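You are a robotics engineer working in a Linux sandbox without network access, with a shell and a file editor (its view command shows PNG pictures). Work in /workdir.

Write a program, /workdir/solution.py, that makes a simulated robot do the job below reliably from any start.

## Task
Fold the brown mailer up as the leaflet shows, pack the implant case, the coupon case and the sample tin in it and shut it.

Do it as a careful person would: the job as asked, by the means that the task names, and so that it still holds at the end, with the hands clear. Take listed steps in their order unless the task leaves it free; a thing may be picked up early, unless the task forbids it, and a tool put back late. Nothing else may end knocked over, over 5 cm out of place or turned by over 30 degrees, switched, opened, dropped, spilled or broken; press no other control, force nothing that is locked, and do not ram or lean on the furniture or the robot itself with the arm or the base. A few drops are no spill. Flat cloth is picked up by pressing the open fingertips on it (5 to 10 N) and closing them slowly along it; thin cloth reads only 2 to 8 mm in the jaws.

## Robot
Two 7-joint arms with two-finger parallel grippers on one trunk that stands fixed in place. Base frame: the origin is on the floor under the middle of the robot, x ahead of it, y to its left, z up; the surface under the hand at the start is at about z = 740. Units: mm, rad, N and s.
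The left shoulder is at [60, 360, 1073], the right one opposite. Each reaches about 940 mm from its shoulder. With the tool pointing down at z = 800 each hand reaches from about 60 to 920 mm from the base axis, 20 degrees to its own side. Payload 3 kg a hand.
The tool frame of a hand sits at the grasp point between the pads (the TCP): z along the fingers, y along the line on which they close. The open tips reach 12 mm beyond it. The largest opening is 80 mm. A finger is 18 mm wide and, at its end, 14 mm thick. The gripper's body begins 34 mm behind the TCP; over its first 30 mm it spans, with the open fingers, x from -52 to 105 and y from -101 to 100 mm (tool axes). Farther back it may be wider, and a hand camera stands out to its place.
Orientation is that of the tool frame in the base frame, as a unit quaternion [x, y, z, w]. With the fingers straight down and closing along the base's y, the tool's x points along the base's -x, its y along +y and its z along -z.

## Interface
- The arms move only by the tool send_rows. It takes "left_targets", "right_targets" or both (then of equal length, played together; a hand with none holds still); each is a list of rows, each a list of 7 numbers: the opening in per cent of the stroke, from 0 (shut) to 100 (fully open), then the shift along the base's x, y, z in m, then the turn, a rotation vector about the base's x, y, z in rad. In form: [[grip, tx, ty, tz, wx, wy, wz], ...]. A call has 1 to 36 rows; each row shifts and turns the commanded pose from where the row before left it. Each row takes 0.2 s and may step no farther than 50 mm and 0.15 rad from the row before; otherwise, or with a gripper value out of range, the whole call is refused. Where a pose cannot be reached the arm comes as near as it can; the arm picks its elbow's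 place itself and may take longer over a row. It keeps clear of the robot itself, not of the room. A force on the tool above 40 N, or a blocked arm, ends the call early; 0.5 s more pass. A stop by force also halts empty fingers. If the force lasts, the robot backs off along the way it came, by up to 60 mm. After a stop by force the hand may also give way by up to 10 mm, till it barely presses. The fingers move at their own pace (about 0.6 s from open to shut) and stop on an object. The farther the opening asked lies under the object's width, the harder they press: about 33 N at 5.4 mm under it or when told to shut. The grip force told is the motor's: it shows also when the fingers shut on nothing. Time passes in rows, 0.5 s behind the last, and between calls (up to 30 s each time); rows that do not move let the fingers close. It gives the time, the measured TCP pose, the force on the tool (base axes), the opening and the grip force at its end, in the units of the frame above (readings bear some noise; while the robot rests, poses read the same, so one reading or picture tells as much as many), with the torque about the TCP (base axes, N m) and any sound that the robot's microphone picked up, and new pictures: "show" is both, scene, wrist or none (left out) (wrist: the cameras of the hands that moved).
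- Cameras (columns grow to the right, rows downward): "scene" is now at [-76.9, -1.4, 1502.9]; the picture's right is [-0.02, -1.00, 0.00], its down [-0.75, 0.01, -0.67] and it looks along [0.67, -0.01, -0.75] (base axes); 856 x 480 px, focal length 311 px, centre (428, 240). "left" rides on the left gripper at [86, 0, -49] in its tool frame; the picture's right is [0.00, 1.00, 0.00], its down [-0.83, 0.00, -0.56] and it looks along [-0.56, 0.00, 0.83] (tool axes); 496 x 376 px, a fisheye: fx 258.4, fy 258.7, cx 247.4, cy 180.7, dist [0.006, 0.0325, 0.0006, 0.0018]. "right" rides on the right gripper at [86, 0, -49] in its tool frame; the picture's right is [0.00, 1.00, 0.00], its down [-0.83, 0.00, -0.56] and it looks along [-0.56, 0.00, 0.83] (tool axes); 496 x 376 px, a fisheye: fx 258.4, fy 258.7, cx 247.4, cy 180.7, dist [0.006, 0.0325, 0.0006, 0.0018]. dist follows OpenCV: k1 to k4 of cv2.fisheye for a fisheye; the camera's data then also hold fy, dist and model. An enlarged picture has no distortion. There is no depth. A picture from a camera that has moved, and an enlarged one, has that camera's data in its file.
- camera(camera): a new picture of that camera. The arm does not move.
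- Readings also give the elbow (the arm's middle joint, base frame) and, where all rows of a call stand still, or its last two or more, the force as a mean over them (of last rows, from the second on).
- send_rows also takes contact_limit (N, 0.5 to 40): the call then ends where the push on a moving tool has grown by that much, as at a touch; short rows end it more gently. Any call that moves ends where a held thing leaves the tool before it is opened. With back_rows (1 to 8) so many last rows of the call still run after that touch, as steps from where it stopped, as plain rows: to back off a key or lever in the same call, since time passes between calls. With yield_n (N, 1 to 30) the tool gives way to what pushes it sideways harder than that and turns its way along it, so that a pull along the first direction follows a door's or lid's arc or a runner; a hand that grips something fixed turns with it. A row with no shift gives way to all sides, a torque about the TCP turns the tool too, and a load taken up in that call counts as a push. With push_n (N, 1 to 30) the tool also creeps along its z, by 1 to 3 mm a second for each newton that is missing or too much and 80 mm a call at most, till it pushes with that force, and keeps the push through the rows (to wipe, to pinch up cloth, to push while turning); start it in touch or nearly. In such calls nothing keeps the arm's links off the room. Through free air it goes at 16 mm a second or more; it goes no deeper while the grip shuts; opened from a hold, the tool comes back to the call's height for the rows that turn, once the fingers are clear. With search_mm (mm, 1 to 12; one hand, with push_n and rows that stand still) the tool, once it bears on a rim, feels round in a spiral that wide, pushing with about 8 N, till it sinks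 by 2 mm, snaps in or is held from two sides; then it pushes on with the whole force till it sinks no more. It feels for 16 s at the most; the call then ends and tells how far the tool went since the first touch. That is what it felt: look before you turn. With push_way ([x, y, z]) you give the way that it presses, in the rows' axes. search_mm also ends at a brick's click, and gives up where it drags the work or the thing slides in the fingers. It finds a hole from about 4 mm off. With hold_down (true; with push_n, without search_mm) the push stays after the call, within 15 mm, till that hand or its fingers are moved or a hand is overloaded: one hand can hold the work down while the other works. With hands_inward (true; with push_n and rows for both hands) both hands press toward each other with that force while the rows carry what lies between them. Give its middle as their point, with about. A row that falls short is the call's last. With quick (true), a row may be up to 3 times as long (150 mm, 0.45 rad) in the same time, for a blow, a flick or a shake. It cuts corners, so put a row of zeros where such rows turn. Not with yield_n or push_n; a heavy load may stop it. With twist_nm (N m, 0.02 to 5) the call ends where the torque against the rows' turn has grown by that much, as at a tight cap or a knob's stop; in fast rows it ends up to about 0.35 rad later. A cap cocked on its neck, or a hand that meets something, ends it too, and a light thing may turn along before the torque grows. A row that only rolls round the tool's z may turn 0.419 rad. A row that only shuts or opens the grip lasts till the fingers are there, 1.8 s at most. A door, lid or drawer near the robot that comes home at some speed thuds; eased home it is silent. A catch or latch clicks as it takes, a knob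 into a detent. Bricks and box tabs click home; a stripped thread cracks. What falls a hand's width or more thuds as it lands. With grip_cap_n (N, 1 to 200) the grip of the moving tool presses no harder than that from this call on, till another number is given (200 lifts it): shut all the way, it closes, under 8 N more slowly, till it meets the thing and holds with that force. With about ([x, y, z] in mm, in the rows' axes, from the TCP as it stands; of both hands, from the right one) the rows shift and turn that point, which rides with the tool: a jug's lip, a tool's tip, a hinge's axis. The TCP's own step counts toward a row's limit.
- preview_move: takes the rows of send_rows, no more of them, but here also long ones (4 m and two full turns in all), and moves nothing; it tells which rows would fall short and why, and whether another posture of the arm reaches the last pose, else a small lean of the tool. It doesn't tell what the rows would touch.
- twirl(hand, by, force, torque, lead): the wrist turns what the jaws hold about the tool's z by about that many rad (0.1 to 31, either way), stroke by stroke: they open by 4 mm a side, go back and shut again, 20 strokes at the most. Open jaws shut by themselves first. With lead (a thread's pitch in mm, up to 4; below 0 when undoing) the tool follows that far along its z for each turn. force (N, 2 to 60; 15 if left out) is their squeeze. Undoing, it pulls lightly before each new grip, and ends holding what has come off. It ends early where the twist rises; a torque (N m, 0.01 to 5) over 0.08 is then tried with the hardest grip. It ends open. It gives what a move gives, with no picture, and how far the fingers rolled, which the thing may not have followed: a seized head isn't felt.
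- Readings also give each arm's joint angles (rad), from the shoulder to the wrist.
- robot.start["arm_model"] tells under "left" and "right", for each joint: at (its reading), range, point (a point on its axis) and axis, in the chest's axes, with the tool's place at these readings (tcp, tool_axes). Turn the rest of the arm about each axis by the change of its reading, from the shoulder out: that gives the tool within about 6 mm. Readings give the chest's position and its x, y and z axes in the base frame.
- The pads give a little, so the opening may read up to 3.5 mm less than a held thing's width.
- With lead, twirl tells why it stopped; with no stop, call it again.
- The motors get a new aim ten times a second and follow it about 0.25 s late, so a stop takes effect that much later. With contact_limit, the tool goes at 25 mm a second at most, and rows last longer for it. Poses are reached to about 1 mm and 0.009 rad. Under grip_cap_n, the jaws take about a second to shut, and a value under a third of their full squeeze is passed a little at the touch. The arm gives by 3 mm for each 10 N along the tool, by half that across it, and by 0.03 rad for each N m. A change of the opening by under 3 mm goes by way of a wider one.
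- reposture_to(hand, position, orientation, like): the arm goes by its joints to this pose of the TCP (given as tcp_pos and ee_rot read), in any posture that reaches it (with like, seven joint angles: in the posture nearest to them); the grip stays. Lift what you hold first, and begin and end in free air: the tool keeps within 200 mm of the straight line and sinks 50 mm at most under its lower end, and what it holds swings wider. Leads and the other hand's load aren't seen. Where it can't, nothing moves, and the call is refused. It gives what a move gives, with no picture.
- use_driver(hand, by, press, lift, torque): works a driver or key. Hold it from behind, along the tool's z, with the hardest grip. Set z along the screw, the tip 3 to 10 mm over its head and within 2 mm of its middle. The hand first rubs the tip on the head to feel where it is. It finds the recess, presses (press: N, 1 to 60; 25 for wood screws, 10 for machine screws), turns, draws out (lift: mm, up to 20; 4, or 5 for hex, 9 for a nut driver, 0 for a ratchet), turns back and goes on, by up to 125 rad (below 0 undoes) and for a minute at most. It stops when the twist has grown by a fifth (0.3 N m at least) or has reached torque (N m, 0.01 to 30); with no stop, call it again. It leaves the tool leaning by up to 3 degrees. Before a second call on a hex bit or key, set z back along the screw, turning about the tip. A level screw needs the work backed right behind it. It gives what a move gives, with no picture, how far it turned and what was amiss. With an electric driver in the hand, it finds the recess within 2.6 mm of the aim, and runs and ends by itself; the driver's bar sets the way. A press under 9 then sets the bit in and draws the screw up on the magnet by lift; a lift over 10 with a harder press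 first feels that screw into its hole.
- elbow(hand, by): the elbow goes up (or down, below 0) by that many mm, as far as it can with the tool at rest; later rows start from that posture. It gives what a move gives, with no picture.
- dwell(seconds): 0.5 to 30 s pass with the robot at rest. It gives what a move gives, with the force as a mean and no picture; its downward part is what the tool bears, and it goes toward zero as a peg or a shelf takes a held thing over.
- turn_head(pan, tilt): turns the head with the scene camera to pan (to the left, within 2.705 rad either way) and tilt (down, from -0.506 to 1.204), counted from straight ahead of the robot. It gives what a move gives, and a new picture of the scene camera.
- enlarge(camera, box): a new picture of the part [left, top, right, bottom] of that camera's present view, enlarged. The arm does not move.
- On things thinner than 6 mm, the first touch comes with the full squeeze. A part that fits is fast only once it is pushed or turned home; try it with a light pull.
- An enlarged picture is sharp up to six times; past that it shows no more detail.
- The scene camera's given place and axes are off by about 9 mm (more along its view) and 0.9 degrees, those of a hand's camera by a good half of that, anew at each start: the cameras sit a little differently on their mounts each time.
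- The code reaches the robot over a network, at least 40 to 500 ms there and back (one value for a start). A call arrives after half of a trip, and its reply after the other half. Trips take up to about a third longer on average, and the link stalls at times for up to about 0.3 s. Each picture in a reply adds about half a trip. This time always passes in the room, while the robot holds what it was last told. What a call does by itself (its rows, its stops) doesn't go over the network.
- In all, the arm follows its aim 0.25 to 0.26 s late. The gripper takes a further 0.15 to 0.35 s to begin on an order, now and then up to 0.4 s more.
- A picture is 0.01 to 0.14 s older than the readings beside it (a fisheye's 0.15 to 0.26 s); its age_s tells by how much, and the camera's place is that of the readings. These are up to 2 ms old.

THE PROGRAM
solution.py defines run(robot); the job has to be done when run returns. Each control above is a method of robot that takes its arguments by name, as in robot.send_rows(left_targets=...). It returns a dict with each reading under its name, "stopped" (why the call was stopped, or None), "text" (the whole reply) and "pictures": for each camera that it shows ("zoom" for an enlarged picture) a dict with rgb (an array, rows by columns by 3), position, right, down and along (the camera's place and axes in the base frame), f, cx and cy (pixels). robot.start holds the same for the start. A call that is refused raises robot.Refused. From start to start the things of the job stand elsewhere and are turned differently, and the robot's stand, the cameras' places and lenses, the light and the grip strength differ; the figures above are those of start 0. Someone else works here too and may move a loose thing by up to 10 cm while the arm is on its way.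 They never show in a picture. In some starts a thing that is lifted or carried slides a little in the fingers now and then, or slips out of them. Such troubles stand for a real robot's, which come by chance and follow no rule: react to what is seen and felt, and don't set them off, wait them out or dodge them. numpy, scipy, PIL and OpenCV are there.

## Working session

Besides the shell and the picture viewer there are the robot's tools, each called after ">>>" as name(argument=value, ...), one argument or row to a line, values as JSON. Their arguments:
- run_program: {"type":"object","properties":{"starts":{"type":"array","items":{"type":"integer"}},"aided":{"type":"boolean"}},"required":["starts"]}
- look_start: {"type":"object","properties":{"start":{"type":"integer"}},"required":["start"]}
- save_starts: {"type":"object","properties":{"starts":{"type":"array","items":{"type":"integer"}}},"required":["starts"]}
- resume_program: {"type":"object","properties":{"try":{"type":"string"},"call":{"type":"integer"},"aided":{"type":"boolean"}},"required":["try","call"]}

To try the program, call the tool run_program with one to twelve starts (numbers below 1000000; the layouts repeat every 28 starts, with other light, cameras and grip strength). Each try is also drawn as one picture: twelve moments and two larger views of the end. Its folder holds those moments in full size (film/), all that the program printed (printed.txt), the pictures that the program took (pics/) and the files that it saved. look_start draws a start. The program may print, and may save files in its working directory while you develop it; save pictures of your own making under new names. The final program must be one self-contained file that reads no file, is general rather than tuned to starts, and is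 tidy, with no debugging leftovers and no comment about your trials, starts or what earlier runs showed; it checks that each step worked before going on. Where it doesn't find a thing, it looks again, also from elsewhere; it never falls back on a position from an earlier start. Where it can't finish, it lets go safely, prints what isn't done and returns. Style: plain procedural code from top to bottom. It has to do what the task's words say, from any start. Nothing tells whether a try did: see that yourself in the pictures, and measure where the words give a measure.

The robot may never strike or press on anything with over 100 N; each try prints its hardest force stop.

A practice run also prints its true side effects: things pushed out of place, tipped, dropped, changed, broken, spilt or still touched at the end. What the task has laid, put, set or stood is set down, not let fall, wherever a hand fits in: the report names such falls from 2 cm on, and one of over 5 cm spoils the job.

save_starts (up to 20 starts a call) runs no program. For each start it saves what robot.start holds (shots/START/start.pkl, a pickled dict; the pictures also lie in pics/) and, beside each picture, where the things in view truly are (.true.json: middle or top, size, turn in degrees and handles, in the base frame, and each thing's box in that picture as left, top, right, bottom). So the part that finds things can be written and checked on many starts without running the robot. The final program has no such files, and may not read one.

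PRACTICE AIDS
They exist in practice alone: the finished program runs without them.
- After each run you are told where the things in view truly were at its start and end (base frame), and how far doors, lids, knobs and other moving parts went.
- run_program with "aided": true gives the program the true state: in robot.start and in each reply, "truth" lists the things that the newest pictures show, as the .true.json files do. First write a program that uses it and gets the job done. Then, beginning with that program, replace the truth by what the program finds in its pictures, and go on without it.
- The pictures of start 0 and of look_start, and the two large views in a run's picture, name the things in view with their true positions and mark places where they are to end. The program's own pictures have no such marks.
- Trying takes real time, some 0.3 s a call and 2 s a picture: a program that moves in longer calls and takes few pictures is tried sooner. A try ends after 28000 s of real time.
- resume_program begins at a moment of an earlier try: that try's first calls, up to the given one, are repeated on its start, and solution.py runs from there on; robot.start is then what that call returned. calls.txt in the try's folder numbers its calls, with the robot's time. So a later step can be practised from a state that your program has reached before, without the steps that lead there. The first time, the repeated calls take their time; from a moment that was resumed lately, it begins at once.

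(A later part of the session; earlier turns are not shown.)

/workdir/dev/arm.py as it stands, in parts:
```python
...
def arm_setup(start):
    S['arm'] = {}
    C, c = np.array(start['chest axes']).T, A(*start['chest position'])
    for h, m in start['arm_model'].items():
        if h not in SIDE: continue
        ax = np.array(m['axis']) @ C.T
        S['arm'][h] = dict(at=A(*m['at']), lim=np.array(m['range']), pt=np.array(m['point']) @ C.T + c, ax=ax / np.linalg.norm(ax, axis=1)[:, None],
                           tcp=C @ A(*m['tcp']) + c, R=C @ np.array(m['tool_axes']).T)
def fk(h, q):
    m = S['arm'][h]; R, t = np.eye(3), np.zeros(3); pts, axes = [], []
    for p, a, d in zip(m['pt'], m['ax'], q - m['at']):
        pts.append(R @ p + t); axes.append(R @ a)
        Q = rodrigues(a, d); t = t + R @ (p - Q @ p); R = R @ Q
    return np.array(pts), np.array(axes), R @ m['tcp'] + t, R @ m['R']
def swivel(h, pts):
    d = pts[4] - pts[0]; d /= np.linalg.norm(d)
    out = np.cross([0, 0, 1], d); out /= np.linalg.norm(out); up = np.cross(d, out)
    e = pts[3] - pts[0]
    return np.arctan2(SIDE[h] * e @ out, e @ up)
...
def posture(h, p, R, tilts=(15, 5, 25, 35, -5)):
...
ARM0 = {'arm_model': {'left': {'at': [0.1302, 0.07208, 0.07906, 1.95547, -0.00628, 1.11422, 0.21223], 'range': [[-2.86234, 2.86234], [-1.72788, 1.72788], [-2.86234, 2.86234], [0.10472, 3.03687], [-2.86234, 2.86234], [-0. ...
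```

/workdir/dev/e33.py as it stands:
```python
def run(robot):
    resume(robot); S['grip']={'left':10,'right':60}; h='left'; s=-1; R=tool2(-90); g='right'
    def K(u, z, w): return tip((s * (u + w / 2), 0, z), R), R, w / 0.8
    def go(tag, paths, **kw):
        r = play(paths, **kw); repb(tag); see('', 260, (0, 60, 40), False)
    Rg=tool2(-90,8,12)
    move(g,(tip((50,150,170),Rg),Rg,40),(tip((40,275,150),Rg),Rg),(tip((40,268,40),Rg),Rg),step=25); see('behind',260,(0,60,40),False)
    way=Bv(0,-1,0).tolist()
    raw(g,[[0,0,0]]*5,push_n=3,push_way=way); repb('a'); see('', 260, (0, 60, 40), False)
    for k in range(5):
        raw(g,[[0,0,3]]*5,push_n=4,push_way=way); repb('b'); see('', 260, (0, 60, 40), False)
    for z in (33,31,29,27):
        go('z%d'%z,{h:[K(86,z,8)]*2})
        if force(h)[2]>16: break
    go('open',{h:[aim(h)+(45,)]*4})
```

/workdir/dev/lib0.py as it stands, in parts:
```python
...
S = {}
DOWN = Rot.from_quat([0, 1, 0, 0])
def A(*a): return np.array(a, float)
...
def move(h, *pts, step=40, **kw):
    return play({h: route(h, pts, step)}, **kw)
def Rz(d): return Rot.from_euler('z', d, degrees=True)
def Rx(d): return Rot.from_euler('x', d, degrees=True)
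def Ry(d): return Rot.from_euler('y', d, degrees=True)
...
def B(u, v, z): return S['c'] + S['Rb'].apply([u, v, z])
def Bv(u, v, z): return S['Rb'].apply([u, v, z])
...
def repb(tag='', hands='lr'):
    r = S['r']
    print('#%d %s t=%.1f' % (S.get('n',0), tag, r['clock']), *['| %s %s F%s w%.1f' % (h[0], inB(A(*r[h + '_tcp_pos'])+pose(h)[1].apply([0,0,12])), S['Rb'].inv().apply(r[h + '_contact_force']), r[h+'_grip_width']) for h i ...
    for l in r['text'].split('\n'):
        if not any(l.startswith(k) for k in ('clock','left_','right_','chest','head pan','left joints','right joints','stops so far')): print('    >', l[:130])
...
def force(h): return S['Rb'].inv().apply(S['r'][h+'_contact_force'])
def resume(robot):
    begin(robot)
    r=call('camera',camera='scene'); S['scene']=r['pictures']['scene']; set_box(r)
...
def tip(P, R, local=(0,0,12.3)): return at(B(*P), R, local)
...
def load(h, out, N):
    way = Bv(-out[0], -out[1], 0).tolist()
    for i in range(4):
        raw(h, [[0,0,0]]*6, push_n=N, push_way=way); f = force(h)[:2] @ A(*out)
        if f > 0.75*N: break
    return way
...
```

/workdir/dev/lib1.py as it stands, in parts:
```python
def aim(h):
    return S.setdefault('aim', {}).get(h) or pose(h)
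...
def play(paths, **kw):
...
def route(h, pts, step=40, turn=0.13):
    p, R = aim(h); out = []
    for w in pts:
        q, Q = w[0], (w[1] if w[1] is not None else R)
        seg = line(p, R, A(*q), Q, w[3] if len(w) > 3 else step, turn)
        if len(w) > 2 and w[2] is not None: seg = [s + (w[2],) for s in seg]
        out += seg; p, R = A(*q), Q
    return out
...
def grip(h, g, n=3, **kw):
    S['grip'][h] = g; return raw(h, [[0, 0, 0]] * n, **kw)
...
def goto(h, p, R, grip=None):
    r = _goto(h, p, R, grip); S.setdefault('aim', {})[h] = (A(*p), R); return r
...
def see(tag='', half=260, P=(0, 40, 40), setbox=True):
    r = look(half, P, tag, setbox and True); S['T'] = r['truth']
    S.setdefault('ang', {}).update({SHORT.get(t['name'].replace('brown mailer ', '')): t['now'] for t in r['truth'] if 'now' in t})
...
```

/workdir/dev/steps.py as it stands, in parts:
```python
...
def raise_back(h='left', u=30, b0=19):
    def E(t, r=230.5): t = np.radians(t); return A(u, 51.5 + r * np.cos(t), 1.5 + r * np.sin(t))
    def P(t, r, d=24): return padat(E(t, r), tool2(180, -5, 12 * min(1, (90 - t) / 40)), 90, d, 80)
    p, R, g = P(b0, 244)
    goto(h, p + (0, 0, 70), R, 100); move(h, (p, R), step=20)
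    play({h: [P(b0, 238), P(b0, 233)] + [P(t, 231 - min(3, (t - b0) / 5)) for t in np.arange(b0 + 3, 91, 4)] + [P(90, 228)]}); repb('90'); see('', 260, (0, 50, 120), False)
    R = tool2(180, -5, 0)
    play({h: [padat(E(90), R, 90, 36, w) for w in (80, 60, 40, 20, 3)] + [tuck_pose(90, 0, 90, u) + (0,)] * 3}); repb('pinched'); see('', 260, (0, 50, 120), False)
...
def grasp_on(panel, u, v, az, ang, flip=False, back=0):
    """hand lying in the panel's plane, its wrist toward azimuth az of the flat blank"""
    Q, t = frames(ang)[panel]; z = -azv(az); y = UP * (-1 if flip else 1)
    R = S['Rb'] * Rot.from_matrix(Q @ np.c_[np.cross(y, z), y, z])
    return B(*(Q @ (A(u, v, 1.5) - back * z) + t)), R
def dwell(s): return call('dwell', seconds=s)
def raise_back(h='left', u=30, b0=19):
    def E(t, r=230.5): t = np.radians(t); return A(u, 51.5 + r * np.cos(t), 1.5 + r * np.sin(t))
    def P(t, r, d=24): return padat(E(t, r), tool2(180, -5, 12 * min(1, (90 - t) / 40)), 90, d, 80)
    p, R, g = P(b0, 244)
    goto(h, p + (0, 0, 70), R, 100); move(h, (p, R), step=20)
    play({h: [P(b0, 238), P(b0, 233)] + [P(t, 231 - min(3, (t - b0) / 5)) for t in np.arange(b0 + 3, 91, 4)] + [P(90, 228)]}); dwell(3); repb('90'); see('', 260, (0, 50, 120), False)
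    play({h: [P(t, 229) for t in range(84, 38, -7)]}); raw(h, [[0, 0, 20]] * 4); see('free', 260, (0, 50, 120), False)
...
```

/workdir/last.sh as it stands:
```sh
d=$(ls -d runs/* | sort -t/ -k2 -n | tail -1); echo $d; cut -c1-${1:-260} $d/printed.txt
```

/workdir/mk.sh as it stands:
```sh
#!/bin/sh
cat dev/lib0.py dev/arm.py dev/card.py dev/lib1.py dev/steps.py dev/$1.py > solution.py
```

```bash
cd /workdir; cat > /tmp/t.py <<'E'
exec(open('dev/geo.py').read())
arm_setup(ARM0)
np.set_printoptions(precision=2)
for q in ([0.3,0.4,0.2,2.0,-1.8,-0.1,0.8],[0.3,1,0.3,1.1,-0.1,1.3,-1],[-0.22, 0.958, 1.115, 1.435, -0.613, 1.372, -0.66]):
    pts,ax,t,T=fk('right',A(*q)); print(t, T[:,2], T[:,0], pts[3], np.degrees(swivel('right',pts)))
S['c']=A(420,46,740); S['Rb']=Rz(-90)
def tool2(cam, lu=0, lv=0): return S['Rb'] * Rx(-lv) * Ry(lu) * Rz(cam - 180) * DOWN
for P,R in (((55,-51.5,53),tool2(0,28)),((85,-51.5,172),tool2(0,28)),((40,268,40),tool2(-90,8,12))):
  for tilt in (-5,15,35):
    print(P,tilt,posture('right',B(*P),R,(tilt,)))
E
python3 /tmp/t.py; cat runs/053_start13/calls.txt | sed -n 176,184p; python3 -c "
import json;print(json.load(open('runs/053_start13/pics/'+sorted(__import__('os').listdir('runs/053_start13/pics'))[0])).keys())"
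```

```text
[568.61  37.79 955.53] [ 0.51  0.44 -0.73] [ 0.07 -0.87 -0.48] [ 243.88 -285.73 1332.53] 4.437549738447395
[686.47  -0.47 847.63] [-0.27  0.03 -0.96] [-0.04 -1.   -0.02] [ 347.48 -245.28 1177.38] 14.375834505821459
[621.24  17.12 961.16] [-0.25  0.08 -0.97] [-0.02 -1.   -0.08] [ 348.84 -348.38 1225.04] 47.96908295038295
(55, -51.5, 53) -5 [ 1.14  0.37 -0.24  2.45  1.76  0.38 -2.34]
(55, -51.5, 53) 15 [ 0.27  0.45  0.63  2.42  1.69  0.07 -2.45]
(55, -51.5, 53) 35 [-0.39  0.81  0.84  2.42 -1.7   0.1   0.35]
(85, -51.5, 172) -5 [-0.14 -0.1   0.96  2.66  1.22  0.43 -1.85]
(85, -51.5, 172) 15 [-1.07  0.27  1.84  2.74  0.62  0.16 -1.43]
(85, -51.5, 172) 35 [-0.99  0.61  1.48  2.72 -0.84  0.22 -0.36]
(40, 268, 40) -5 [ 0.55  1.02 -0.1   1.22  0.36  1.05  0.3 ]
(40, 268, 40) 15 [ 0.27  1.04  0.3   1.23 -0.05  1.02  0.49]
(40, 268, 40) 35 [ 0.04  1.16  0.67  1.22 -0.45  1.07  0.67]
176 247.8 s camera
177 249.2 s send_rows
178 249.3 s enlarge
179 250.7 s send_rows
180 252.6 s reposture_to
181 254.2 s send_rows
182 258.1 s send_rows
183 258.2 s enlarge
184 259.9 s send_rows
dict_keys(['position', 'right', 'down', 'along', 'f', 'cx', 'cy', 'age_s'])
```

```bash
cd /workdir; python3 - <<'E'
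import re
s=open('dev/e33.py').read()
s=s.replace("move(g,(tip((50,150,170),Rg),Rg,40),(tip((40,275,150),Rg),Rg),(tip((40,268,40),Rg),Rg),step=25);","r=goto(g,tip((250,60,220),Rg),Rg,40); repb('g1'); goto(g,tip((40,275,170),Rg),Rg); repb('g2'); move(g,(tip((40,268,40),Rg),Rg),step=25);")
open('dev/e33.py','w').write(s)
E
./mk.sh e33
```

```text
(no output)
```

>>> resume_program(
  try="052_start13",
  call=175,
  aided=true,
)

```text
start 13: the program ran to its end; ended at 273 s after 24 calls; force stops 0; side effects: lab box flap is still touched; lab box left inner is still touched; picture: runs/056_start13/film.png
truly, at the start (base frame, mm): brown mailer middle [507.0, 42.0, 741.0], turned -115.0 degrees; implant case middle [521.0, 401.0, 749.0], turned -108.0 degrees; brown mailer inside top [511.0, 40.0, 743.0], turned -115.0 degrees; coupon case middle [466.0, -266.0, 748.0], turned -75.0 degrees; sample tin middle [633.0, -331.0, 749.0], turned -96.0 degrees; brown mailer left wall top middle [577.0, 193.0, 741.0], turned to -0.0 degrees (shut 90.0, open 0.0); brown mailer left inner wall middle [592.0, 226.0, 741.0], turned to -0.0 degrees (shut 90.0, open 0.0); brown mailer left outer wall middle [561.0, 158.0, 741.0], turned to -0.0 degrees (shut 90.0, open 0.0); brown mailer left back ear middle [631.0, 109.0, 741.0], turned to 0.0 degrees (shut 90.0, open 0.0); brown mailer left front ear middle [478.0, 180.0, 741.0], turned to -0.0 degrees (shut 90.0, open 0.0); brown mailer left lid wing middle [706.0, 68.0, 741.0], turned to 0.0 degrees (shut 90.0, open 0.0); brown mailer right lid wing middle [616.0, -127.0, 741.0], turned to 0.0 degrees (shut 90.0, open 0.0); brown mailer back wall middle [585.0, 6.0, 741.0], turned to -0.0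 degrees (shut 90.0, open 0.0); brown mailer front wall middle [429.0, 78.0, 741.0], turned to 0.0 degrees (shut 90.0, open 0.0); brown mailer lid middle [662.0, -30.0, 741.0], turned to -0.0 degrees (shut 90.0, open 0.0); brown mailer right back ear middle [536.0, -96.0, 741.0], turned to 0.0 degrees (shut 90.0, open 0.0)
truly, at the end (base frame, mm): brown mailer middle [418.0, 52.0, 741.0], turned -91.0 degrees; implant case middle [521.0, 401.0, 749.0], turned -108.0 degrees; brown mailer inside top [422.0, 52.0, 743.0], turned -91.0 degrees; coupon case middle [466.0, -266.0, 748.0], turned -75.0 degrees; sample tin middle [633.0, -331.0, 749.0], turned -96.0 degrees; brown mailer left inner wall middle [420.0, 124.0, 785.0], turned to 88.5 degrees (shut 90.0, open 0.0); brown mailer left outer wall middle [420.0, 146.0, 776.0], turned to 88.0 degrees (shut 90.0, open 0.0); brown mailer left wall top middle [420.0, 144.0, 812.0], turned to 62.7 degrees (shut 90.0, open 0.0); brown mailer left front ear middle [387.0, 143.0, 777.0], turned to 89.1 degrees (shut 90.0, open 0.0); brown mailer left back ear middle [462.0, 141.0, 781.0], turned to 88.6 degrees (shut 90.0, open 0.0); brown mailer tuck flap middle [618.0, 47.0, 847.0], turned to 0.9 degrees (shut 90.0, open 0.0); brown mailer front wall middle [362.0, 53.0, 775.0], turned to 82.7 degrees (shut 90.0, open 0.0); brown mailer back wall middle [482.0, 50.0, 774.0], turned to 68.7 degrees (shut 90.0, open 0.0); brown mailer left lid wing middle [544.0, 156.0, 819.0], turned to -5.1 degrees (shut 90.0, open 0.0); brown mailer lid middle [542.0, 49.0, 821.0], turned to -50.7 degrees (shut 90.0, open 0.0); brown mailer right lid wing middle [539.0, -59.0, 821.0], turned to 0.0 degrees (shut 90.0, open 0.0)
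truly, parts that move: brown mailer left wall top turns from 90 (shut) to 0 (open) degrees: -0 at the start, -0 to 69.5 on the way, 62.7 at the end; brown mailer left inner wall turns from 90 (shut) to 0 (open) degrees: -0 at the start, -0 to 110.8 on the way, 88.5 at the end; brown mailer left outer wall turns from 90 (shut) to 0 (open) degrees: -0 at the start, -0 to 90.1 on the way, 88 at the end; brown mailer left back ear turns from 90 (shut) to 0 (open) degrees: 0 at the start, 0 to 89.7 on the way, 88.6 at the end; brown mailer left front ear turns from 90 (shut) to 0 (open) degrees: -0 at the start, -0 to 89.6 on the way, 89.1 at the end; brown mailer left lid wing turns from 90 (shut) to 0 (open) degrees: 0 at the start, -5.1 to 0 on the way, -5.1 at the end; brown mailer right lid wing turns from 90 (shut) to 0 (open) degrees: 0 at the start, 0 to 0 on the way, 0 at the end; brown mailer back wall turns from 90 (shut) to 0 (open) degrees: -0 at the start, -0 to 68.7 on the way, 68.7 at the end
#3 g1 t=253.0 | l [-89.7   1.5  35.6] F[-0.1 -0.3  4. ] w9.3 | r [250.2  60.5 220.5] F[-0.4  0.7  0.1] w31.5
#4 g2 t=255.9 | l [-89.8   1.4  35.6] F[-0.5 -0.9  3. ] w9.3 | r [ 40.  275.  170.1] F[-0.  -0.4  0.1] w31.5
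    behind #6 ang: iL=111 oL=90 tL=69 eLF=90 eLB=90 T=1 F=89 B=65 wL=-5 Lid=-61 box [0. 1. 1.] yaw -90 tilt 0
#7 a t=259.5 | l [-89.8   1.5  35.6] F[ 0.7 -0.3  3.8] w9.3 | r [ 40.3 262.7  39. ] F[-0.1  0.1  0.5] w31.5
     #8 ang: iL=111 oL=90 tL=69 eLF=90 eLB=90 T=1 F=89 B=65 wL=-5 Lid=-61 box [0. 1. 1.] yaw -90 tilt 0
#9 b t=261.3 | l [-89.8   1.5  35.6] F[ 0.1 -1.1  4.6] w9.3 | r [ 40.3 255.8  54.5] F[0.5 0.3 1.1] w31.5
     #10 ang: iL=111 oL=90 tL=69 eLF=90 eLB=90 T=1 F=89 B=65 wL=-5 Lid=-61 box [0. 1. 1.] yaw -90 tilt 0
#11 b t=263.1 | l [-89.8   1.5  35.6] F[0.5 0.7 3.7] w9.3 | r [ 40.6 248.8  69.4] F[0.  1.1 0. ] w31.5
     #12 ang: iL=111 oL=90 tL=69 eLF=90 eLB=90 T=1 F=89 B=66 Lid=-60 wL=-5 box [0. 0. 1.] yaw -90 tilt 0
#13 b t=264.8 | l [-89.8   1.5  35.6] F[ 0.7 -0.8  5.3] w9.3 | r [ 40.7 244.1  84.3] F[0.7 0.4 0.1] w31.5
     #14 ang: iL=111 oL=90 tL=69 eLF=90 eLB=90 T=1 F=89 B=68 wL=-5 Lid=-58 box [0. 0. 1.] yaw -90 tilt 0
#15 b t=266.6 | l [-89.8   1.4  35.6] F[ 0.5 -0.6  6. ] w9.3 | r [ 40.3 240.6  99.1] F[-0.6 -0.8 -0.6] w31.5
     #16 ang: iL=111 oL=90 tL=69 eLF=90 eLB=90 T=1 F=89 B=68 Lid=-52 wL=-5 box [0. 0. 1.] yaw -90 tilt 0
#17 b t=268.4 | l [-89.8   1.4  35.6] F[ 0.7 -1.1  4. ] w9.3 | r [ 40.2 235.9 114.5] F[-0.3 -0.1  0.4] w31.5
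     #18 ang: iL=111 oL=90 tL=69 eLF=90 eLB=90 T=1 F=89 B=68 wL=-5 Lid=-47 box [0. 0. 1.] yaw -90 tilt 0
#19 z33 t=269.6 | l [-89.9   1.4  35.6] F[-0.3  1.   9.8] w9.2 | r [ 40.3 235.9 114.2] F[-0.1 -0.3 -0.1] w31.5
     #20 ang: iL=111 oL=90 tL=69 eLF=90 eLB=90 T=1 F=89 B=68 wL=-5 Lid=-47 box [0. 0. 1.] yaw -90 tilt 0
#21 z31 t=270.8 | l [-89.8   1.4  35.6] F[ 0.4  0.4 16.6] w9.3 | r [ 40.3 235.8 114.3] F[-0.4  0.2 -0.3] w31.5
     #22 ang: iL=111 oL=90 tL=69 eLF=90 eLB=90 T=1 F=89 B=68 wL=-5 Lid=-47 box [0. 0. 1.] yaw -90 tilt 0
#23 open t=273.2 | l [-89.9   1.1  35.8] F[-0.3 -0.3  0.4] w36.2 | r [ 40.3 235.9 114.2] F[-0.1  0.2 -1. ] w31.5
     #24 ang: iL=88 oL=88 tL=63 eLF=89 eLB=89 T=1 F=83 B=69 wL=-5 Lid=-51 box [-7. -2.  1.] yaw -91 tilt 0
```

```bash
cd /workdir; ./last.sh 200 | head -16
```

```text
runs/056_start13
#3 g1 t=253.0 | l [-89.7   1.5  35.6] F[-0.1 -0.3  4. ] w9.3 | r [250.2  60.5 220.5] F[-0.4  0.7  0.1] w31.5
#4 g2 t=255.9 | l [-89.8   1.4  35.6] F[-0.5 -0.9  3. ] w9.3 | r [ 40.  275.  170.1] F[-0.  -0.4  0.1] w31.5
    behind #6 ang: iL=111 oL=90 tL=69 eLF=90 eLB=90 T=1 F=89 B=65 wL=-5 Lid=-61 box [0. 1. 1.] yaw -90 tilt 0
#7 a t=259.5 | l [-89.8   1.5  35.6] F[ 0.7 -0.3  3.8] w9.3 | r [ 40.3 262.7  39. ] F[-0.1  0.1  0.5] w31.5
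     #8 ang: iL=111 oL=90 tL=69 eLF=90 eLB=90 T=1 F=89 B=65 wL=-5 Lid=-61 box [0. 1. 1.] yaw -90 tilt 0
#9 b t=261.3 | l [-89.8   1.5  35.6] F[ 0.1 -1.1  4.6] w9.3 | r [ 40.3 255.8  54.5] F[0.5 0.3 1.1] w31.5
     #10 ang: iL=111 oL=90 tL=69 eLF=90 eLB=90 T=1 F=89 B=65 wL=-5 Lid=-61 box [0. 1. 1.] yaw -90 tilt 0
#11 b t=263.1 | l [-89.8   1.5  35.6] F[0.5 0.7 3.7] w9.3 | r [ 40.6 248.8  69.4] F[0.  1.1 0. ] w31.5
     #12 ang: iL=111 oL=90 tL=69 eLF=90 eLB=90 T=1 F=89 B=66 Lid=-60 wL=-5 box [0. 0. 1.] yaw -90 tilt 0
#13 b t=264.8 | l [-89.8   1.5  35.6] F[ 0.7 -0.8  5.3] w9.3 | r [ 40.7 244.1  84.3] F[0.7 0.4 0.1] w31.5
     #14 ang: iL=111 oL=90 tL=69 eLF=90 eLB=90 T=1 F=89 B=68 wL=-5 Lid=-58 box [0. 0. 1.] yaw -90 tilt 0
#15 b t=266.6 | l [-89.8   1.4  35.6] F[ 0.5 -0.6  6. ] w9.3 | r [ 40.3 240.6  99.1] F[-0.6 -0.8 -0.6] w31.5
     #16 ang: iL=111 oL=90 tL=69 eLF=90 eLB=90 T=1 F=89 B=68 Lid=-52 wL=-5 box [0. 0. 1.] yaw -90 tilt 0
#17 b t=268.4 | l [-89.8   1.4  35.6] F[ 0.7 -1.1  4. ] w9.3 | r [ 40.2 235.9 114.5] F[-0.3 -0.1  0.4] w31.5
     #18 ang: iL=111 oL=90 tL=69 eLF=90 eLB=90 T=1 F=89 B=68 wL=-5 Lid=-47 box [0. 0. 1.] yaw -90 tilt 0
```

```bash
cd /workdir; sed -n 176,186p runs/056_start13/calls.txt; cat > dev/e33.py <<'E'
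def run(robot):
    resume(robot); S['grip']={'left':10,'right':40}; h='left'; s=-1; R=tool2(-90); g='right'
    def K(u, z, w): return tip((s * (u + w / 2), 0, z), R), R, w / 0.8
    def go(tag, paths, **kw):
        r = play(paths, **kw); repb(tag); see('', 260, (0, 60, 40), False); return r
    Rg=tool2(-90,8,12)
    for v,z in ((246,42),(238,52),(231,60),(224,68),(217,76),(211,82),(206,87)):
        r=go('v%d'%v,{g:route(g,[(tip((40,v,z),Rg),Rg)],4)})
        if force(g)[1]>7: break
    for z in (33,31,29,27):
        go('z%d'%z,{h:[K(86,z,8)]*2})
        if force(h)[2]>16: break
    go('open',{h:[aim(h)+(45,)]*4})
E
./mk.sh e33
```

```text
176 247.8 s camera
177 249.0 s send_rows
178 253.0 s reposture_to
179 255.9 s reposture_to
180 257.7 s send_rows
181 257.8 s enlarge
182 259.5 s send_rows
183 259.6 s enlarge
184 261.3 s send_rows
185 261.4 s enlarge
186 263.1 s send_rows
```

>>> resume_program(
  try="056_start13",
  call=181,
  aided=true,
)

```text
start 13: the program ran to its end; ended at 267 s after 13 calls; force stops 0; side effects: lab box left inner is still touched; picture: runs/057_start13/film.png
truly, at the start (base frame, mm): brown mailer middle [507.0, 42.0, 741.0], turned -115.0 degrees; implant case middle [521.0, 401.0, 749.0], turned -108.0 degrees; brown mailer inside top [511.0, 40.0, 743.0], turned -115.0 degrees; coupon case middle [466.0, -266.0, 748.0], turned -75.0 degrees; sample tin middle [633.0, -331.0, 749.0], turned -96.0 degrees; brown mailer left wall top middle [577.0, 193.0, 741.0], turned to -0.0 degrees (shut 90.0, open 0.0); brown mailer left inner wall middle [592.0, 226.0, 741.0], turned to -0.0 degrees (shut 90.0, open 0.0); brown mailer left outer wall middle [561.0, 158.0, 741.0], turned to -0.0 degrees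 (shut 90.0, open 0.0); brown mailer left back ear middle [631.0, 109.0, 741.0], turned to 0.0 degrees (shut 90.0, open 0.0); brown mailer left front ear middle [478.0, 180.0, 741.0], turned to -0.0 degrees (shut 90.0, open 0.0); brown mailer left lid wing middle [706.0, 68.0, 741.0], turned to 0.0 degrees (shut 90.0, open 0.0); brown mailer right lid wing middle [616.0, -127.0, 741.0], turned to 0.0 degrees (shut 90.0, open 0.0); brown mailer back wall middle [585.0, 6.0, 741.0], turned to -0.0 degrees (shut 90.0, open 0.0); brown mailer front wall middle [429.0, 78.0, 741.0], turned to 0.0 degrees (shut 90.0, open 0.0); brown mailer lid middle [662.0, -30.0, 741.0], turned to -0.0 degrees (shut 90.0, open 0.0); brown mailer right back ear middle [536.0, -96.0, 741.0], turned to 0.0 degrees (shut 90.0, open 0.0)
truly, at the end (base frame, mm): brown mailer middle [413.0, 56.0, 741.0], turned -92.0 degrees; implant case middle [521.0, 401.0, 749.0], turned -108.0 degrees; brown mailer inside top [417.0, 56.0, 743.0], turned -92.0 degrees; coupon case middle [466.0, -266.0, 748.0], turned -75.0 degrees; sample tin middle [633.0, -331.0, 749.0], turned -96.0 degrees; brown mailer left inner wall middle [416.0, 128.0, 785.0], turned to 88.6 degrees (shut 90.0, open 0.0); brown mailer left outer wall middle [417.0, 150.0, 776.0], turned to 88.1 degrees (shut 90.0, open 0.0); brown mailer left wall top middle [417.0, 148.0, 812.0], turned to 62.1 degrees (shut 90.0, open 0.0); brown mailer left front ear middle [383.0, 148.0, 778.0], turned to 89.0 degrees (shut 90.0, open 0.0); brown mailer tuck flap middle [617.0, 48.0, 830.0], turned to 0.8 degrees (shut 90.0, open 0.0); brown mailer back wall middle [477.0, 54.0, 774.0], turned to 69.9 degrees (shut 90.0, open 0.0); brown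 mailer front wall middle [357.0, 58.0, 775.0], turned to 81.4 degrees (shut 90.0, open 0.0); brown mailer left lid wing middle [542.0, 158.0, 813.0], turned to -5.1 degrees (shut 90.0, open 0.0); brown mailer lid middle [537.0, 51.0, 815.0], turned to -59.7 degrees (shut 90.0, open 0.0); brown mailer right lid wing middle [532.0, -56.0, 815.0], turned to 0.0 degrees (shut 90.0, open 0.0); brown mailer right back ear middle [472.0, -59.0, 772.0], turned to -1.0 degrees (shut 90.0, open 0.0)
truly, parts that move: brown mailer left wall top turns from 90 (shut) to 0 (open) degrees: -0 at the start, -0 to 69.5 on the way, 62.1 at the end; brown mailer left inner wall turns from 90 (shut) to 0 (open) degrees: -0 at the start, -0 to 111.4 on the way, 88.6 at the end; brown mailer left outer wall turns from 90 (shut) to 0 (open) degrees: -0 at the start, -0 to 90.1 on the way, 88.1 at the end; brown mailer left back ear turns from 90 (shut) to 0 (open) degrees: 0 at the start, 0 to 89.7 on the way, 88.7 at the end; brown mailer left front ear turns from 90 (shut) to 0 (open) degrees: -0 at the start, -0 to 89.7 on the way, 89 at the end; brown mailer left lid wing turns from 90 (shut) to 0 (open) degrees: 0 at the start, -5.1 to 0 on the way, -5.1 at the end; brown mailer right lid wing turns from 90 (shut) to 0 (open) degrees: 0 at the start, 0 to 0 on the way, 0 at the end; brown mailer back wall turns from 90 (shut) to 0 (open) degrees: -0 at the start, -0 to 69.9 on the way, 69.9 at the end
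#2 v246 t=259.9 | l [-89.8   0.5  35.6] F[-0.1 -1.8  4.8] w9.3 | r [ 41.  244.6  44.3] F[-0.3  1.  -0.1] w31.7
     #3 ang: iL=111 oL=90 tL=69 eLF=90 eLB=90 T=1 F=89 B=65 Lid=-61 wL=-5 box [0. 0. 1.] yaw -90 tilt 0
#4 v238 t=261.5 | l [-90.1  -0.5  35.8] F[-1.6 -2.8  5. ] w9.3 | r [ 40.2 239.1  54. ] F[0.8 4.8 0.3] w31.4
     #5 ang: iL=111 oL=90 tL=69 eLF=90 eLB=90 T=1 F=89 B=69 Lid=-61 wL=-5 box [-0. -1.  1.] yaw -90 tilt 0
#6 v231 t=262.9 | l [-90.2  -1.8  35.7] F[-1.8 -6.7  5.6] w9.2 | r [ 41.8 234.2  63.1] F[2.9 9.8 1.5] w31.1
     #7 ang: iL=111 oL=90 tL=69 eLF=90 eLB=90 T=1 F=89 B=69 Lid=-58 wL=-5 box [-0. -4.  1.] yaw -91 tilt 0
#8 z33 t=264.1 | l [-90.2  -1.8  35.7] F[ -3.5 -13.6  12.8] w9.2 | r [ 41.8 233.9  63.1] F[3.  9.4 1.9] w31.1
     #9 ang: iL=111 oL=90 tL=69 eLF=90 eLB=90 T=1 F=89 B=70 Lid=-59 wL=-5 box [-0. -4.  2.] yaw -91 tilt 0
#10 z31 t=265.2 | l [-90.1  -1.5  35.7] F[ -4.2 -17.7  21.9] w9.2 | r [ 41.9 233.8  63.3] F[3.5 9.2 1.8] w31.1
     #11 ang: iL=111 oL=90 tL=69 eLF=90 eLB=90 T=1 F=89 B=70 Lid=-59 wL=-5 box [-0. -3.  1.] yaw -91 tilt 0
#12 open t=267.2 | l [-90.1   3.7  30.9] F[-0.2 -0.1  0.1] w36.0 | r [ 39.3 229.8  61. ] F[ 0.5  0.4 -0.3] w31.5
     #13 ang: iL=89 oL=88 tL=62 eLB=89 eLF=89 T=1 B=70 F=81 wL=-5 Lid=-60 box [-11.  -8.   1.] yaw -92 tilt 0
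```

```bash
cd /workdir
cat > dev/e35.py <<'E'
def run(robot):
    resume(robot); S['grip']={'left':100,'right':75}; h='left'
    raise_back(); b0=S['ang'].get('B',40)+5
    def G(b, l, back=0): return grasp_on('Lid', -85, 205, 140, {'B': b, 'Lid': l}, True, back)
    goto(h, *G(b0, 0, 110), 100); move(h, G(b0, 0), step=20); grip(h, 0, 5); repb('pinched')
    def go(a,b):
        n = int(np.abs(A(*a) - b).max() / 3.5) + 2
        play({h: [G(*(A(*a) + (A(*b) - A(*a)) * k / n)) for k in range(1, n + 1)]}); repb(str(b)); see('', 260, (0, 80, 80), False)
    W = [(b0, 0), (b0 + 7, -25), (75, -50), (110, -80), (134, -103)]
    for a, b in zip(W, W[1:]): go(a,b)
    dwell(4); go((134,-103),(140,-68)); last=(140,-68)
    for b in range(146,176,4):
        go(last,(b,72-b)); last=(b,72-b)
        if np.linalg.norm(force(h))>24: break
    dwell(5); repb('dwelt'); see('', 260, (0, 80, 80), False); go(last,(135,-70)); go((135,-70),(90,-61))
    grip(h, 60, 4); move(h, G(90, -61, 110), step=20); see('free', 260, (0, 80, 80), False)
E
./mk.sh e35
```

```text
(no output)
```

>>> resume_program(
  try="041_start13",
  call=59,
  aided=true,
)

```text
start 13: the program ran to its end; ended at 154 s after 40 calls; force stops 0; side effects: lab box right side is still touched; picture: runs/058_start13/film.png
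truly, at the start (base frame, mm): brown mailer middle [507.0, 42.0, 741.0], turned -115.0 degrees; implant case middle [521.0, 401.0, 749.0], turned -108.0 degrees; brown mailer inside top [511.0, 40.0, 743.0], turned -115.0 degrees; coupon case middle [466.0, -266.0, 748.0], turned -75.0 degrees; sample tin middle [633.0, -331.0, 749.0], turned -96.0 degrees; brown mailer left wall top middle [577.0, 193.0, 741.0], turned to -0.0 degrees (shut 90.0, open 0.0); brown mailer left inner wall middle [592.0, 226.0, 741.0], turned to -0.0 degrees (shut 90.0, open 0.0); brown mailer left outer wall middle [561.0, 158.0, 741.0], turned to -0.0 degrees (shut 90.0, open 0.0); brown mailer left back ear middle [631.0, 109.0, 741.0], turned to 0.0 degrees (shut 90.0, open 0.0); brown mailer left front ear middle [478.0, 180.0, 741.0], turned to -0.0 degrees (shut 90.0, open 0.0); brown mailer left lid wing middle [706.0, 68.0, 741.0], turned to 0.0 degrees (shut 90.0, open 0.0); brown mailer right lid wing middle [616.0, -127.0, 741.0], turned to 0.0 degrees (shut 90.0, open 0.0); brown mailer back wall middle [585.0, 6.0, 741.0], turned to -0.0 degrees (shut 90.0, open 0.0); brown mailer front wall middle [429.0, 78.0, 741.0], turned to 0.0 degrees (shut 90.0, open 0.0); brown mailer lid middle [662.0, -30.0, 741.0], turned to -0.0 degrees (shut 90.0, open 0.0); brown mailer right back ear middle [536.0, -96.0, 741.0], turned to 0.0 degrees (shut 90.0, open 0.0)
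truly, at the end (base frame, mm): brown mailer middle [424.0, 49.0, 742.0], turned -91.0 degrees; implant case middle [521.0, 401.0, 749.0], turned -108.0 degrees; brown mailer inside top [428.0, 49.0, 743.0], turned -91.0 degrees; coupon case middle [466.0, -266.0, 748.0], turned -75.0 degrees; sample tin middle [633.0, -331.0, 749.0], turned -96.0 degrees; brown mailer right wall top middle [422.0, -117.0, 741.0], turned to 2.2 degrees (shut 90.0, open 0.0); brown mailer right outer wall middle [422.0, -79.0, 741.0], turned to -0.2 degrees (shut 90.0, open 0.0); brown mailer right inner wall middle [422.0, -154.0, 743.0], turned to -0.0 degrees (shut 90.0, open 0.0); brown mailer right back ear middle [485.0, -63.0, 773.0], turned to -14.9 degrees (shut 90.0, open 0.0); brown mailer right front ear middle [361.0, -63.0, 773.0], turned to -0.8 degrees (shut 90.0, open 0.0); brown mailer left lid wing middle [530.0, 155.0, 831.0], turned to -1.1 degrees (shut 90.0, open 0.0); brown mailer right lid wing middle [529.0, -59.0, 829.0], turned to -5.3 degrees (shut 90.0, open 0.0); brown mailer tuck flap middle [602.0, 47.0, 868.0], turned to 1.2 degrees (shut 90.0, open 0.0); brown mailer back wall middle [480.0, 48.0, 776.0], turned to 81.8 degrees (shut 90.0, open 0.0); brown mailer front wall middle [362.0, 50.0, 774.0], turned to 72.5 degrees (shut 90.0, open 0.0); brown mailer left back ear middle [488.0, 160.0, 773.0], turned to -18.1 degrees (shut 90.0, open 0.0)
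truly, parts that move: brown mailer left wall top turns from 90 (shut) to 0 (open) degrees: -0 at the start, -0 to -0 on the way, 0 at the end; brown mailer left inner wall turns from 90 (shut) to 0 (open) degrees: -0 at the start, -0 to -0 on the way, -0 at the end; brown mailer left outer wall turns from 90 (shut) to 0 (open) degrees: -0 at the start, -0 to 0.2 on the way, 0.2 at the end; brown mailer left back ear turns from 90 (shut) to 0 (open) degrees: 0 at the start, -37.4 to 0.2 on the way, -18.1 at the end; brown mailer left front ear turns from 90 (shut) to 0 (open) degrees: -0 at the start, -7.1 to 1 on the way, -0.9 at the end; brown mailer left lid wing turns from 90 (shut) to 0 (open) degrees: 0 at the start, -2.9 to 0.2 on the way, -1.1 at the end; brown mailer right lid wing turns from 90 (shut) to 0 (open) degrees: 0 at the start, -16.2 to 0 on the way, -5.3 at the end; brown mailer back wall turns from 90 (shut) to 0 (open) degrees: -0 at the start, -2 to 143 on the way, 81.8 at the end
.7   5.3] F[ 1.   0.4 23.9] w59.9
     #16 ang: tR=2 oR=2 wL=-2 eRF=-1 eRB=1 Lid=-32 T=1 B=59 box [-0.7 -9.   5. ] yaw -89 tilt 2
#17 (110, -80) t=122.7 | l [-79.6  96.8 107.5] F[-5.2  3.4  7.8] w2.7 | r [152.8   0.6   5.3] F[ 1.1  0.6 24.6] w59.9
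     #18 ang: tR=2 wL=-1 eRB=1 eRF=-1 Lid=-69 T=1 B=98 box [-0.7 -9.   1. ] yaw -89 tilt 0
#19 (134, -103) t=125.1 | l [-78.2  69.7  94.6] F[-4.7 -1.4 10.9] w2.9 | r [152.9   0.7   5.3] F[ 1.6  1.1 24. ] w59.9
     #20 ang: tR=2 wL=-2 eRB=1 eRF=-1 Lid=-96 T=1 B=124 box [-0.7 -8.   1. ] yaw -90 tilt 0
#22 (140, -68) t=132.9 | l [-76.1  20.4 121. ] F[ 0.6 -4.3 10.8] w3.1 | r [153.1   0.7   5.3] F[ 0.5  0.4 22.1] w59.9
     #23 ang: tR=2 wL=-3 eRB=-2 eRF=-1 Lid=-67 T=1 wR=-11 eLB=-1 B=136 box [-0.8 -7.   2. ] yaw -90 tilt 0
#24 (146, -74) t=134.3 | l [-76.1  17.5 117.6] F[ 0.9 -3.4 16.4] w3.1 | r [153.1   0.7   5.3] F[-0.2  0.8 25. ] w59.9
     #25 ang: tR=2 oR=-1 wL=-3 eRB=-6 eRF=-1 Lid=-71 wR=-13 T=1 eLB=-6 B=140 box [-0.8 -7.   2. ] yaw -90 tilt 0
#26 (150, -78) t=135.7 | l [-76.2  15.2 114.4] F[ 1.4 -1.8 18.3] w3.3 | r [153.1   0.7   5.3] F[ 0.5  0.1 24.5] w59.9
     #27 ang: tR=2 oR=-1 wL=-3 eRB=-12 eRF=-1 wR=-14 Lid=-75 T=1 eLB=-12 B=143 box [-0.8 -7.   2. ] yaw -90 tilt 0
#28 (154, -82) t=137.1 | l [-76.   13.6 110.8] F[ 1.5 -2.5 21.2] w3.4 | r [153.1   0.7   5.3] F[ 1.1 -1.  25.1] w59.9
     #29 ang: tR=2 oR=-1 wL=-3 eRB=-20 eRF=-1 wR=-15 Lid=-78 T=1 eLB=-20 eLF=-1 box [-0.8 -7.   2. ] yaw -90 tilt 0
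#30 (158, -86) t=138.4 | l [-76.3  11.9 107.5] F[ 2.  -0.8 24.1] w3.5 | r [153.1   0.7   5.3] F[ 0.3 -0.5 23.3] w59.9
     #31 ang: tR=2 oR=-2 wL=-3 eRB=-28 eRF=-1 wR=-16 Lid=-82 eLB=-28 T=1 eLF=-1 box [-0.8 -7.   2. ] yaw -90 tilt 0
#32 dwelt t=144.2 | l [-76.   10.6 106.5] F[ 1.9 -1.6 22.8] w3.4 | r [153.1   0.6   5.3] F[ 0.8 -0.5 25.2] w59.9
     #33 ang: tR=2 oR=-1 wL=-3 eRB=-31 eRF=-1 wR=-16 eLB=-37 Lid=-83 T=1 eLF=-1 box [-0.8 -7.   2. ] yaw -90 tilt 0
#34 (135, -70) t=146.6 | l [-76.4  33.6 121.9] F[-0.7 -3.9  6.6] w3.0 | r [153.1   0.8   5.3] F[ 0.3 -1.  24.8] w59.9
     #35 ang: tR=2 oR=-1 wL=-2 eRB=-15 eRF=-1 Lid=-68 T=1 wR=-5 eLB=-18 B=131 box [-0.8 -5.   2. ] yaw -91 tilt 0
#36 (90, -61) t=150.2 | l [-77.2 118.  108.9] F[-3.5  0.4  0.2] w2.9 | r [153.1   0.9   5.3] F[-0.1 -1.3 25.5] w59.9
     #37 ang: tR=2 wL=-1 eRB=-15 eRF=-1 Lid=-56 T=1 eLB=-18 wR=-5 B=84 box [-0.8 -5.   2. ] yaw -91 tilt 1
    free #40 ang: tR=2 eRB=-15 eRF=-1 wL=-1 wR=-5 T=1 B=82 F=72 eLB=-18 box [-0.8 -5.   2. ] yaw -91 tilt 0
```

```bash
cd /workdir; sed -n 84,96p runs/058_start13/calls.txt; cat > dev/e36.py <<'E'
def run(robot):
    resume(robot); S['grip']={'left':0,'right':75}; h='left'
    S['c']=S['c']+Bv(0,7,0)
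    def G(b, l, back=0): return grasp_on('Lid', -85, 205, 140, {'B': b, 'Lid': l}, True, back)
    def go(a,b):
        n = int(np.abs(A(*a) - b).max() / 3.5) + 2
        play({h: [G(*(A(*a) + (A(*b) - A(*a)) * k / n)) for k in range(1, n + 1)]}); repb(str(b),'l'); see('', 260, (0, 80, 80), False)
    dwell(30); see('30', 260, (0, 80, 80), False); dwell(30); see('60', 260, (0, 80, 80), False)
    go((150,-78),(135,-70)); go((135,-70),(98,-61))
    grip(h, 100, 4); see('open', 260, (0, 80, 80), False); move(h, G(98, -61, 110), step=20); see('free', 260, (0, 80, 80), False); dwell(30); see('later', 260, (0, 80, 80), False)
E
./mk.sh e36
```

```text
84 134.4 s enlarge
85 135.7 s send_rows
86 135.8 s enlarge
87 137.1 s send_rows
88 137.2 s enlarge
89 138.4 s send_rows
90 138.5 s enlarge
91 144.2 s dwell
92 144.3 s enlarge
93 146.6 s send_rows
94 146.7 s enlarge
95 150.2 s send_rows
96 150.3 s enlarge
```

>>> resume_program(
  try="058_start13",
  call=86,
  aided=true,
)

```text
start 13: the program ran to its end; ended at 240 s after 15 calls; force stops 0; side effects: lab box right side is still touched; lab box right roll is still touched; picture: runs/059_start13/film.png
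truly, at the start (base frame, mm): brown mailer middle [507.0, 42.0, 741.0], turned -115.0 degrees; implant case middle [521.0, 401.0, 749.0], turned -108.0 degrees; brown mailer inside top [511.0, 40.0, 743.0], turned -115.0 degrees; coupon case middle [466.0, -266.0, 748.0], turned -75.0 degrees; sample tin middle [633.0, -331.0, 749.0], turned -96.0 degrees; brown mailer left wall top middle [577.0, 193.0, 741.0], turned to -0.0 degrees (shut 90.0, open 0.0); brown mailer left inner wall middle [592.0, 226.0, 741.0], turned to -0.0 degrees (shut 90.0, open 0.0); brown mailer left outer wall middle [561.0, 158.0, 741.0], turned to -0.0 degrees (shut 90.0, open 0.0); brown mailer left back ear middle [631.0, 109.0, 741.0], turned to 0.0 degrees (shut 90.0, open 0.0); brown mailer left front ear middle [478.0, 180.0, 741.0], turned to -0.0 degrees (shut 90.0, open 0.0); brown mailer left lid wing middle [706.0, 68.0, 741.0], turned to 0.0 degrees (shut 90.0, open 0.0); brown mailer right lid wing middle [616.0, -127.0, 741.0], turned to 0.0 degrees (shut 90.0, open 0.0); brown mailer back wall middle [585.0, 6.0, 741.0], turned to -0.0 degrees (shut 90.0, open 0.0); brown mailer front wall middle [429.0, 78.0, 741.0], turned to 0.0 degrees (shut 90.0, open 0.0); brown mailer lid middle [662.0, -30.0, 741.0], turned to -0.0 degrees (shut 90.0, open 0.0); brown mailer right back ear middle [536.0, -96.0, 741.0], turned to 0.0 degrees (shut 90.0, open 0.0)
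truly, at the end (base frame, mm): brown mailer middle [424.0, 49.0, 742.0], turned -90.0 degrees; implant case middle [521.0, 401.0, 749.0], turned -108.0 degrees; brown mailer inside top [428.0, 49.0, 743.0], turned -90.0 degrees; sample tin middle [633.0, -331.0, 749.0], turned -96.0 degrees; brown mailer right wall top middle [422.0, -117.0, 742.0], turned to 2.8 degrees (shut 90.0, open 0.0); brown mailer right outer wall middle [423.0, -79.0, 741.0], turned to -0.1 degrees (shut 90.0, open 0.0); brown mailer right inner wall middle [422.0, -154.0, 743.0], turned to -0.0 degrees (shut 90.0, open 0.0); brown mailer right back ear middle [484.0, -64.0, 773.0], turned to -8.8 degrees (shut 90.0, open 0.0); brown mailer right front ear middle [361.0, -63.0, 773.0], turned to -0.8 degrees (shut 90.0, open 0.0); brown mailer left lid wing middle [535.0, 155.0, 828.0], turned to 0.6 degrees (shut 90.0, open 0.0); brown mailer right lid wing middle [534.0, -59.0, 826.0], turned to -5.1 degrees (shut 90.0, open 0.0); brown mailer back wall middle [482.0, 49.0, 776.0], turned to 78.7 degrees (shut 90.0, open 0.0); brown mailer front wall middle [362.0, 49.0, 774.0], turned to 72.5 degrees (shut 90.0, open 0.0); brown mailer tuck flap middle [609.0, 48.0, 859.0], turned to 1.1 degrees (shut 90.0, open 0.0); brown mailer left back ear middle [486.0, 161.0, 773.0], turned to -8.8 degrees (shut 90.0, open 0.0); brown mailer lid middle [535.0, 48.0, 828.0], turned to -56.4 degrees (shut 90.0, open 0.0)
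truly, parts that move: brown mailer left wall top turns from 90 (shut) to 0 (open) degrees: -0 at the start, -0 to -0 on the way, -0 at the end; brown mailer left inner wall turns from 90 (shut) to 0 (open) degrees: -0 at the start, -0 to -0 on the way, -0 at the end; brown mailer left outer wall turns from 90 (shut) to 0 (open) degrees: -0 at the start, -0 to 1.1 on the way, 0.5 at the end; brown mailer left back ear turns from 90 (shut) to 0 (open) degrees: 0 at the start, -20.3 to 0.2 on the way, -8.8 at the end; brown mailer left front ear turns from 90 (shut) to 0 (open) degrees: -0 at the start, -0.9 to -0 on the way, -0.8 at the end; brown mailer left lid wing turns from 90 (shut) to 0 (open) degrees: 0 at the start, -2.6 to 0.7 on the way, 0.6 at the end; brown mailer right lid wing turns from 90 (shut) to 0 (open) degrees: 0 at the start, -15.7 to 0 on the way, -5.1 at the end; brown mailer back wall turns from 90 (shut) to 0 (open) degrees: -0 at the start, -0 to 143.2 on the way, 78.7 at the end
    30 #3 ang: tR=2 wL=-2 eRB=-20 eRF=-1 wR=-15 Lid=-76 T=1 eLB=-20 eLF=-1 box [-0. -6.  2.] yaw -90 tilt 0
    60 #5 ang: tR=2 wL=-2 eRB=-20 eRF=-1 wR=-16 Lid=-76 T=1 eLB=-20 eLF=-1 box [-0. -5.  2.] yaw -90 tilt 0
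#6 (135, -70) t=200.5 | l [-75.   33.7 117.8] F[ 0.7 -5.9  8.2] w2.7
     #7 ang: tR=2 oR=-2 eRB=-9 eRF=-1 Lid=-73 T=1 wR=-7 eLB=-9 B=135 box [-0. -5.  2.] yaw -90 tilt 0
#8 (98, -61) t=203.7 | l [-75.4 103.7 115.5] F[ 1.8 -0.6  6.6] w2.7
     #9 ang: tR=4 oR=-4 wL=1 eRB=-9 eRF=-1 Lid=-58 T=1 eLB=-9 wR=-5 B=94 oL=1 box [-0. -5.  3.] yaw -91 tilt 1
    open #11 ang: tR=3 eRB=-9 eRF=-1 Lid=-56 eLB=-9 T=1 B=79 wR=-5 box [-0. -5.  2.] yaw -91 tilt 0
    free #13 ang: tR=3 eRB=-9 eRF=-1 wR=-5 B=79 F=72 T=1 eLB=-9 Lid=-56 box [-0. -5.  2.] yaw -90 tilt 0
    later #15 ang: tR=3 eRB=-9 eRF=-1 wR=-5 B=79 F=72 T=1 eLB=-9 Lid=-56 box [-0. -5.  2.] yaw -90 tilt 0
```

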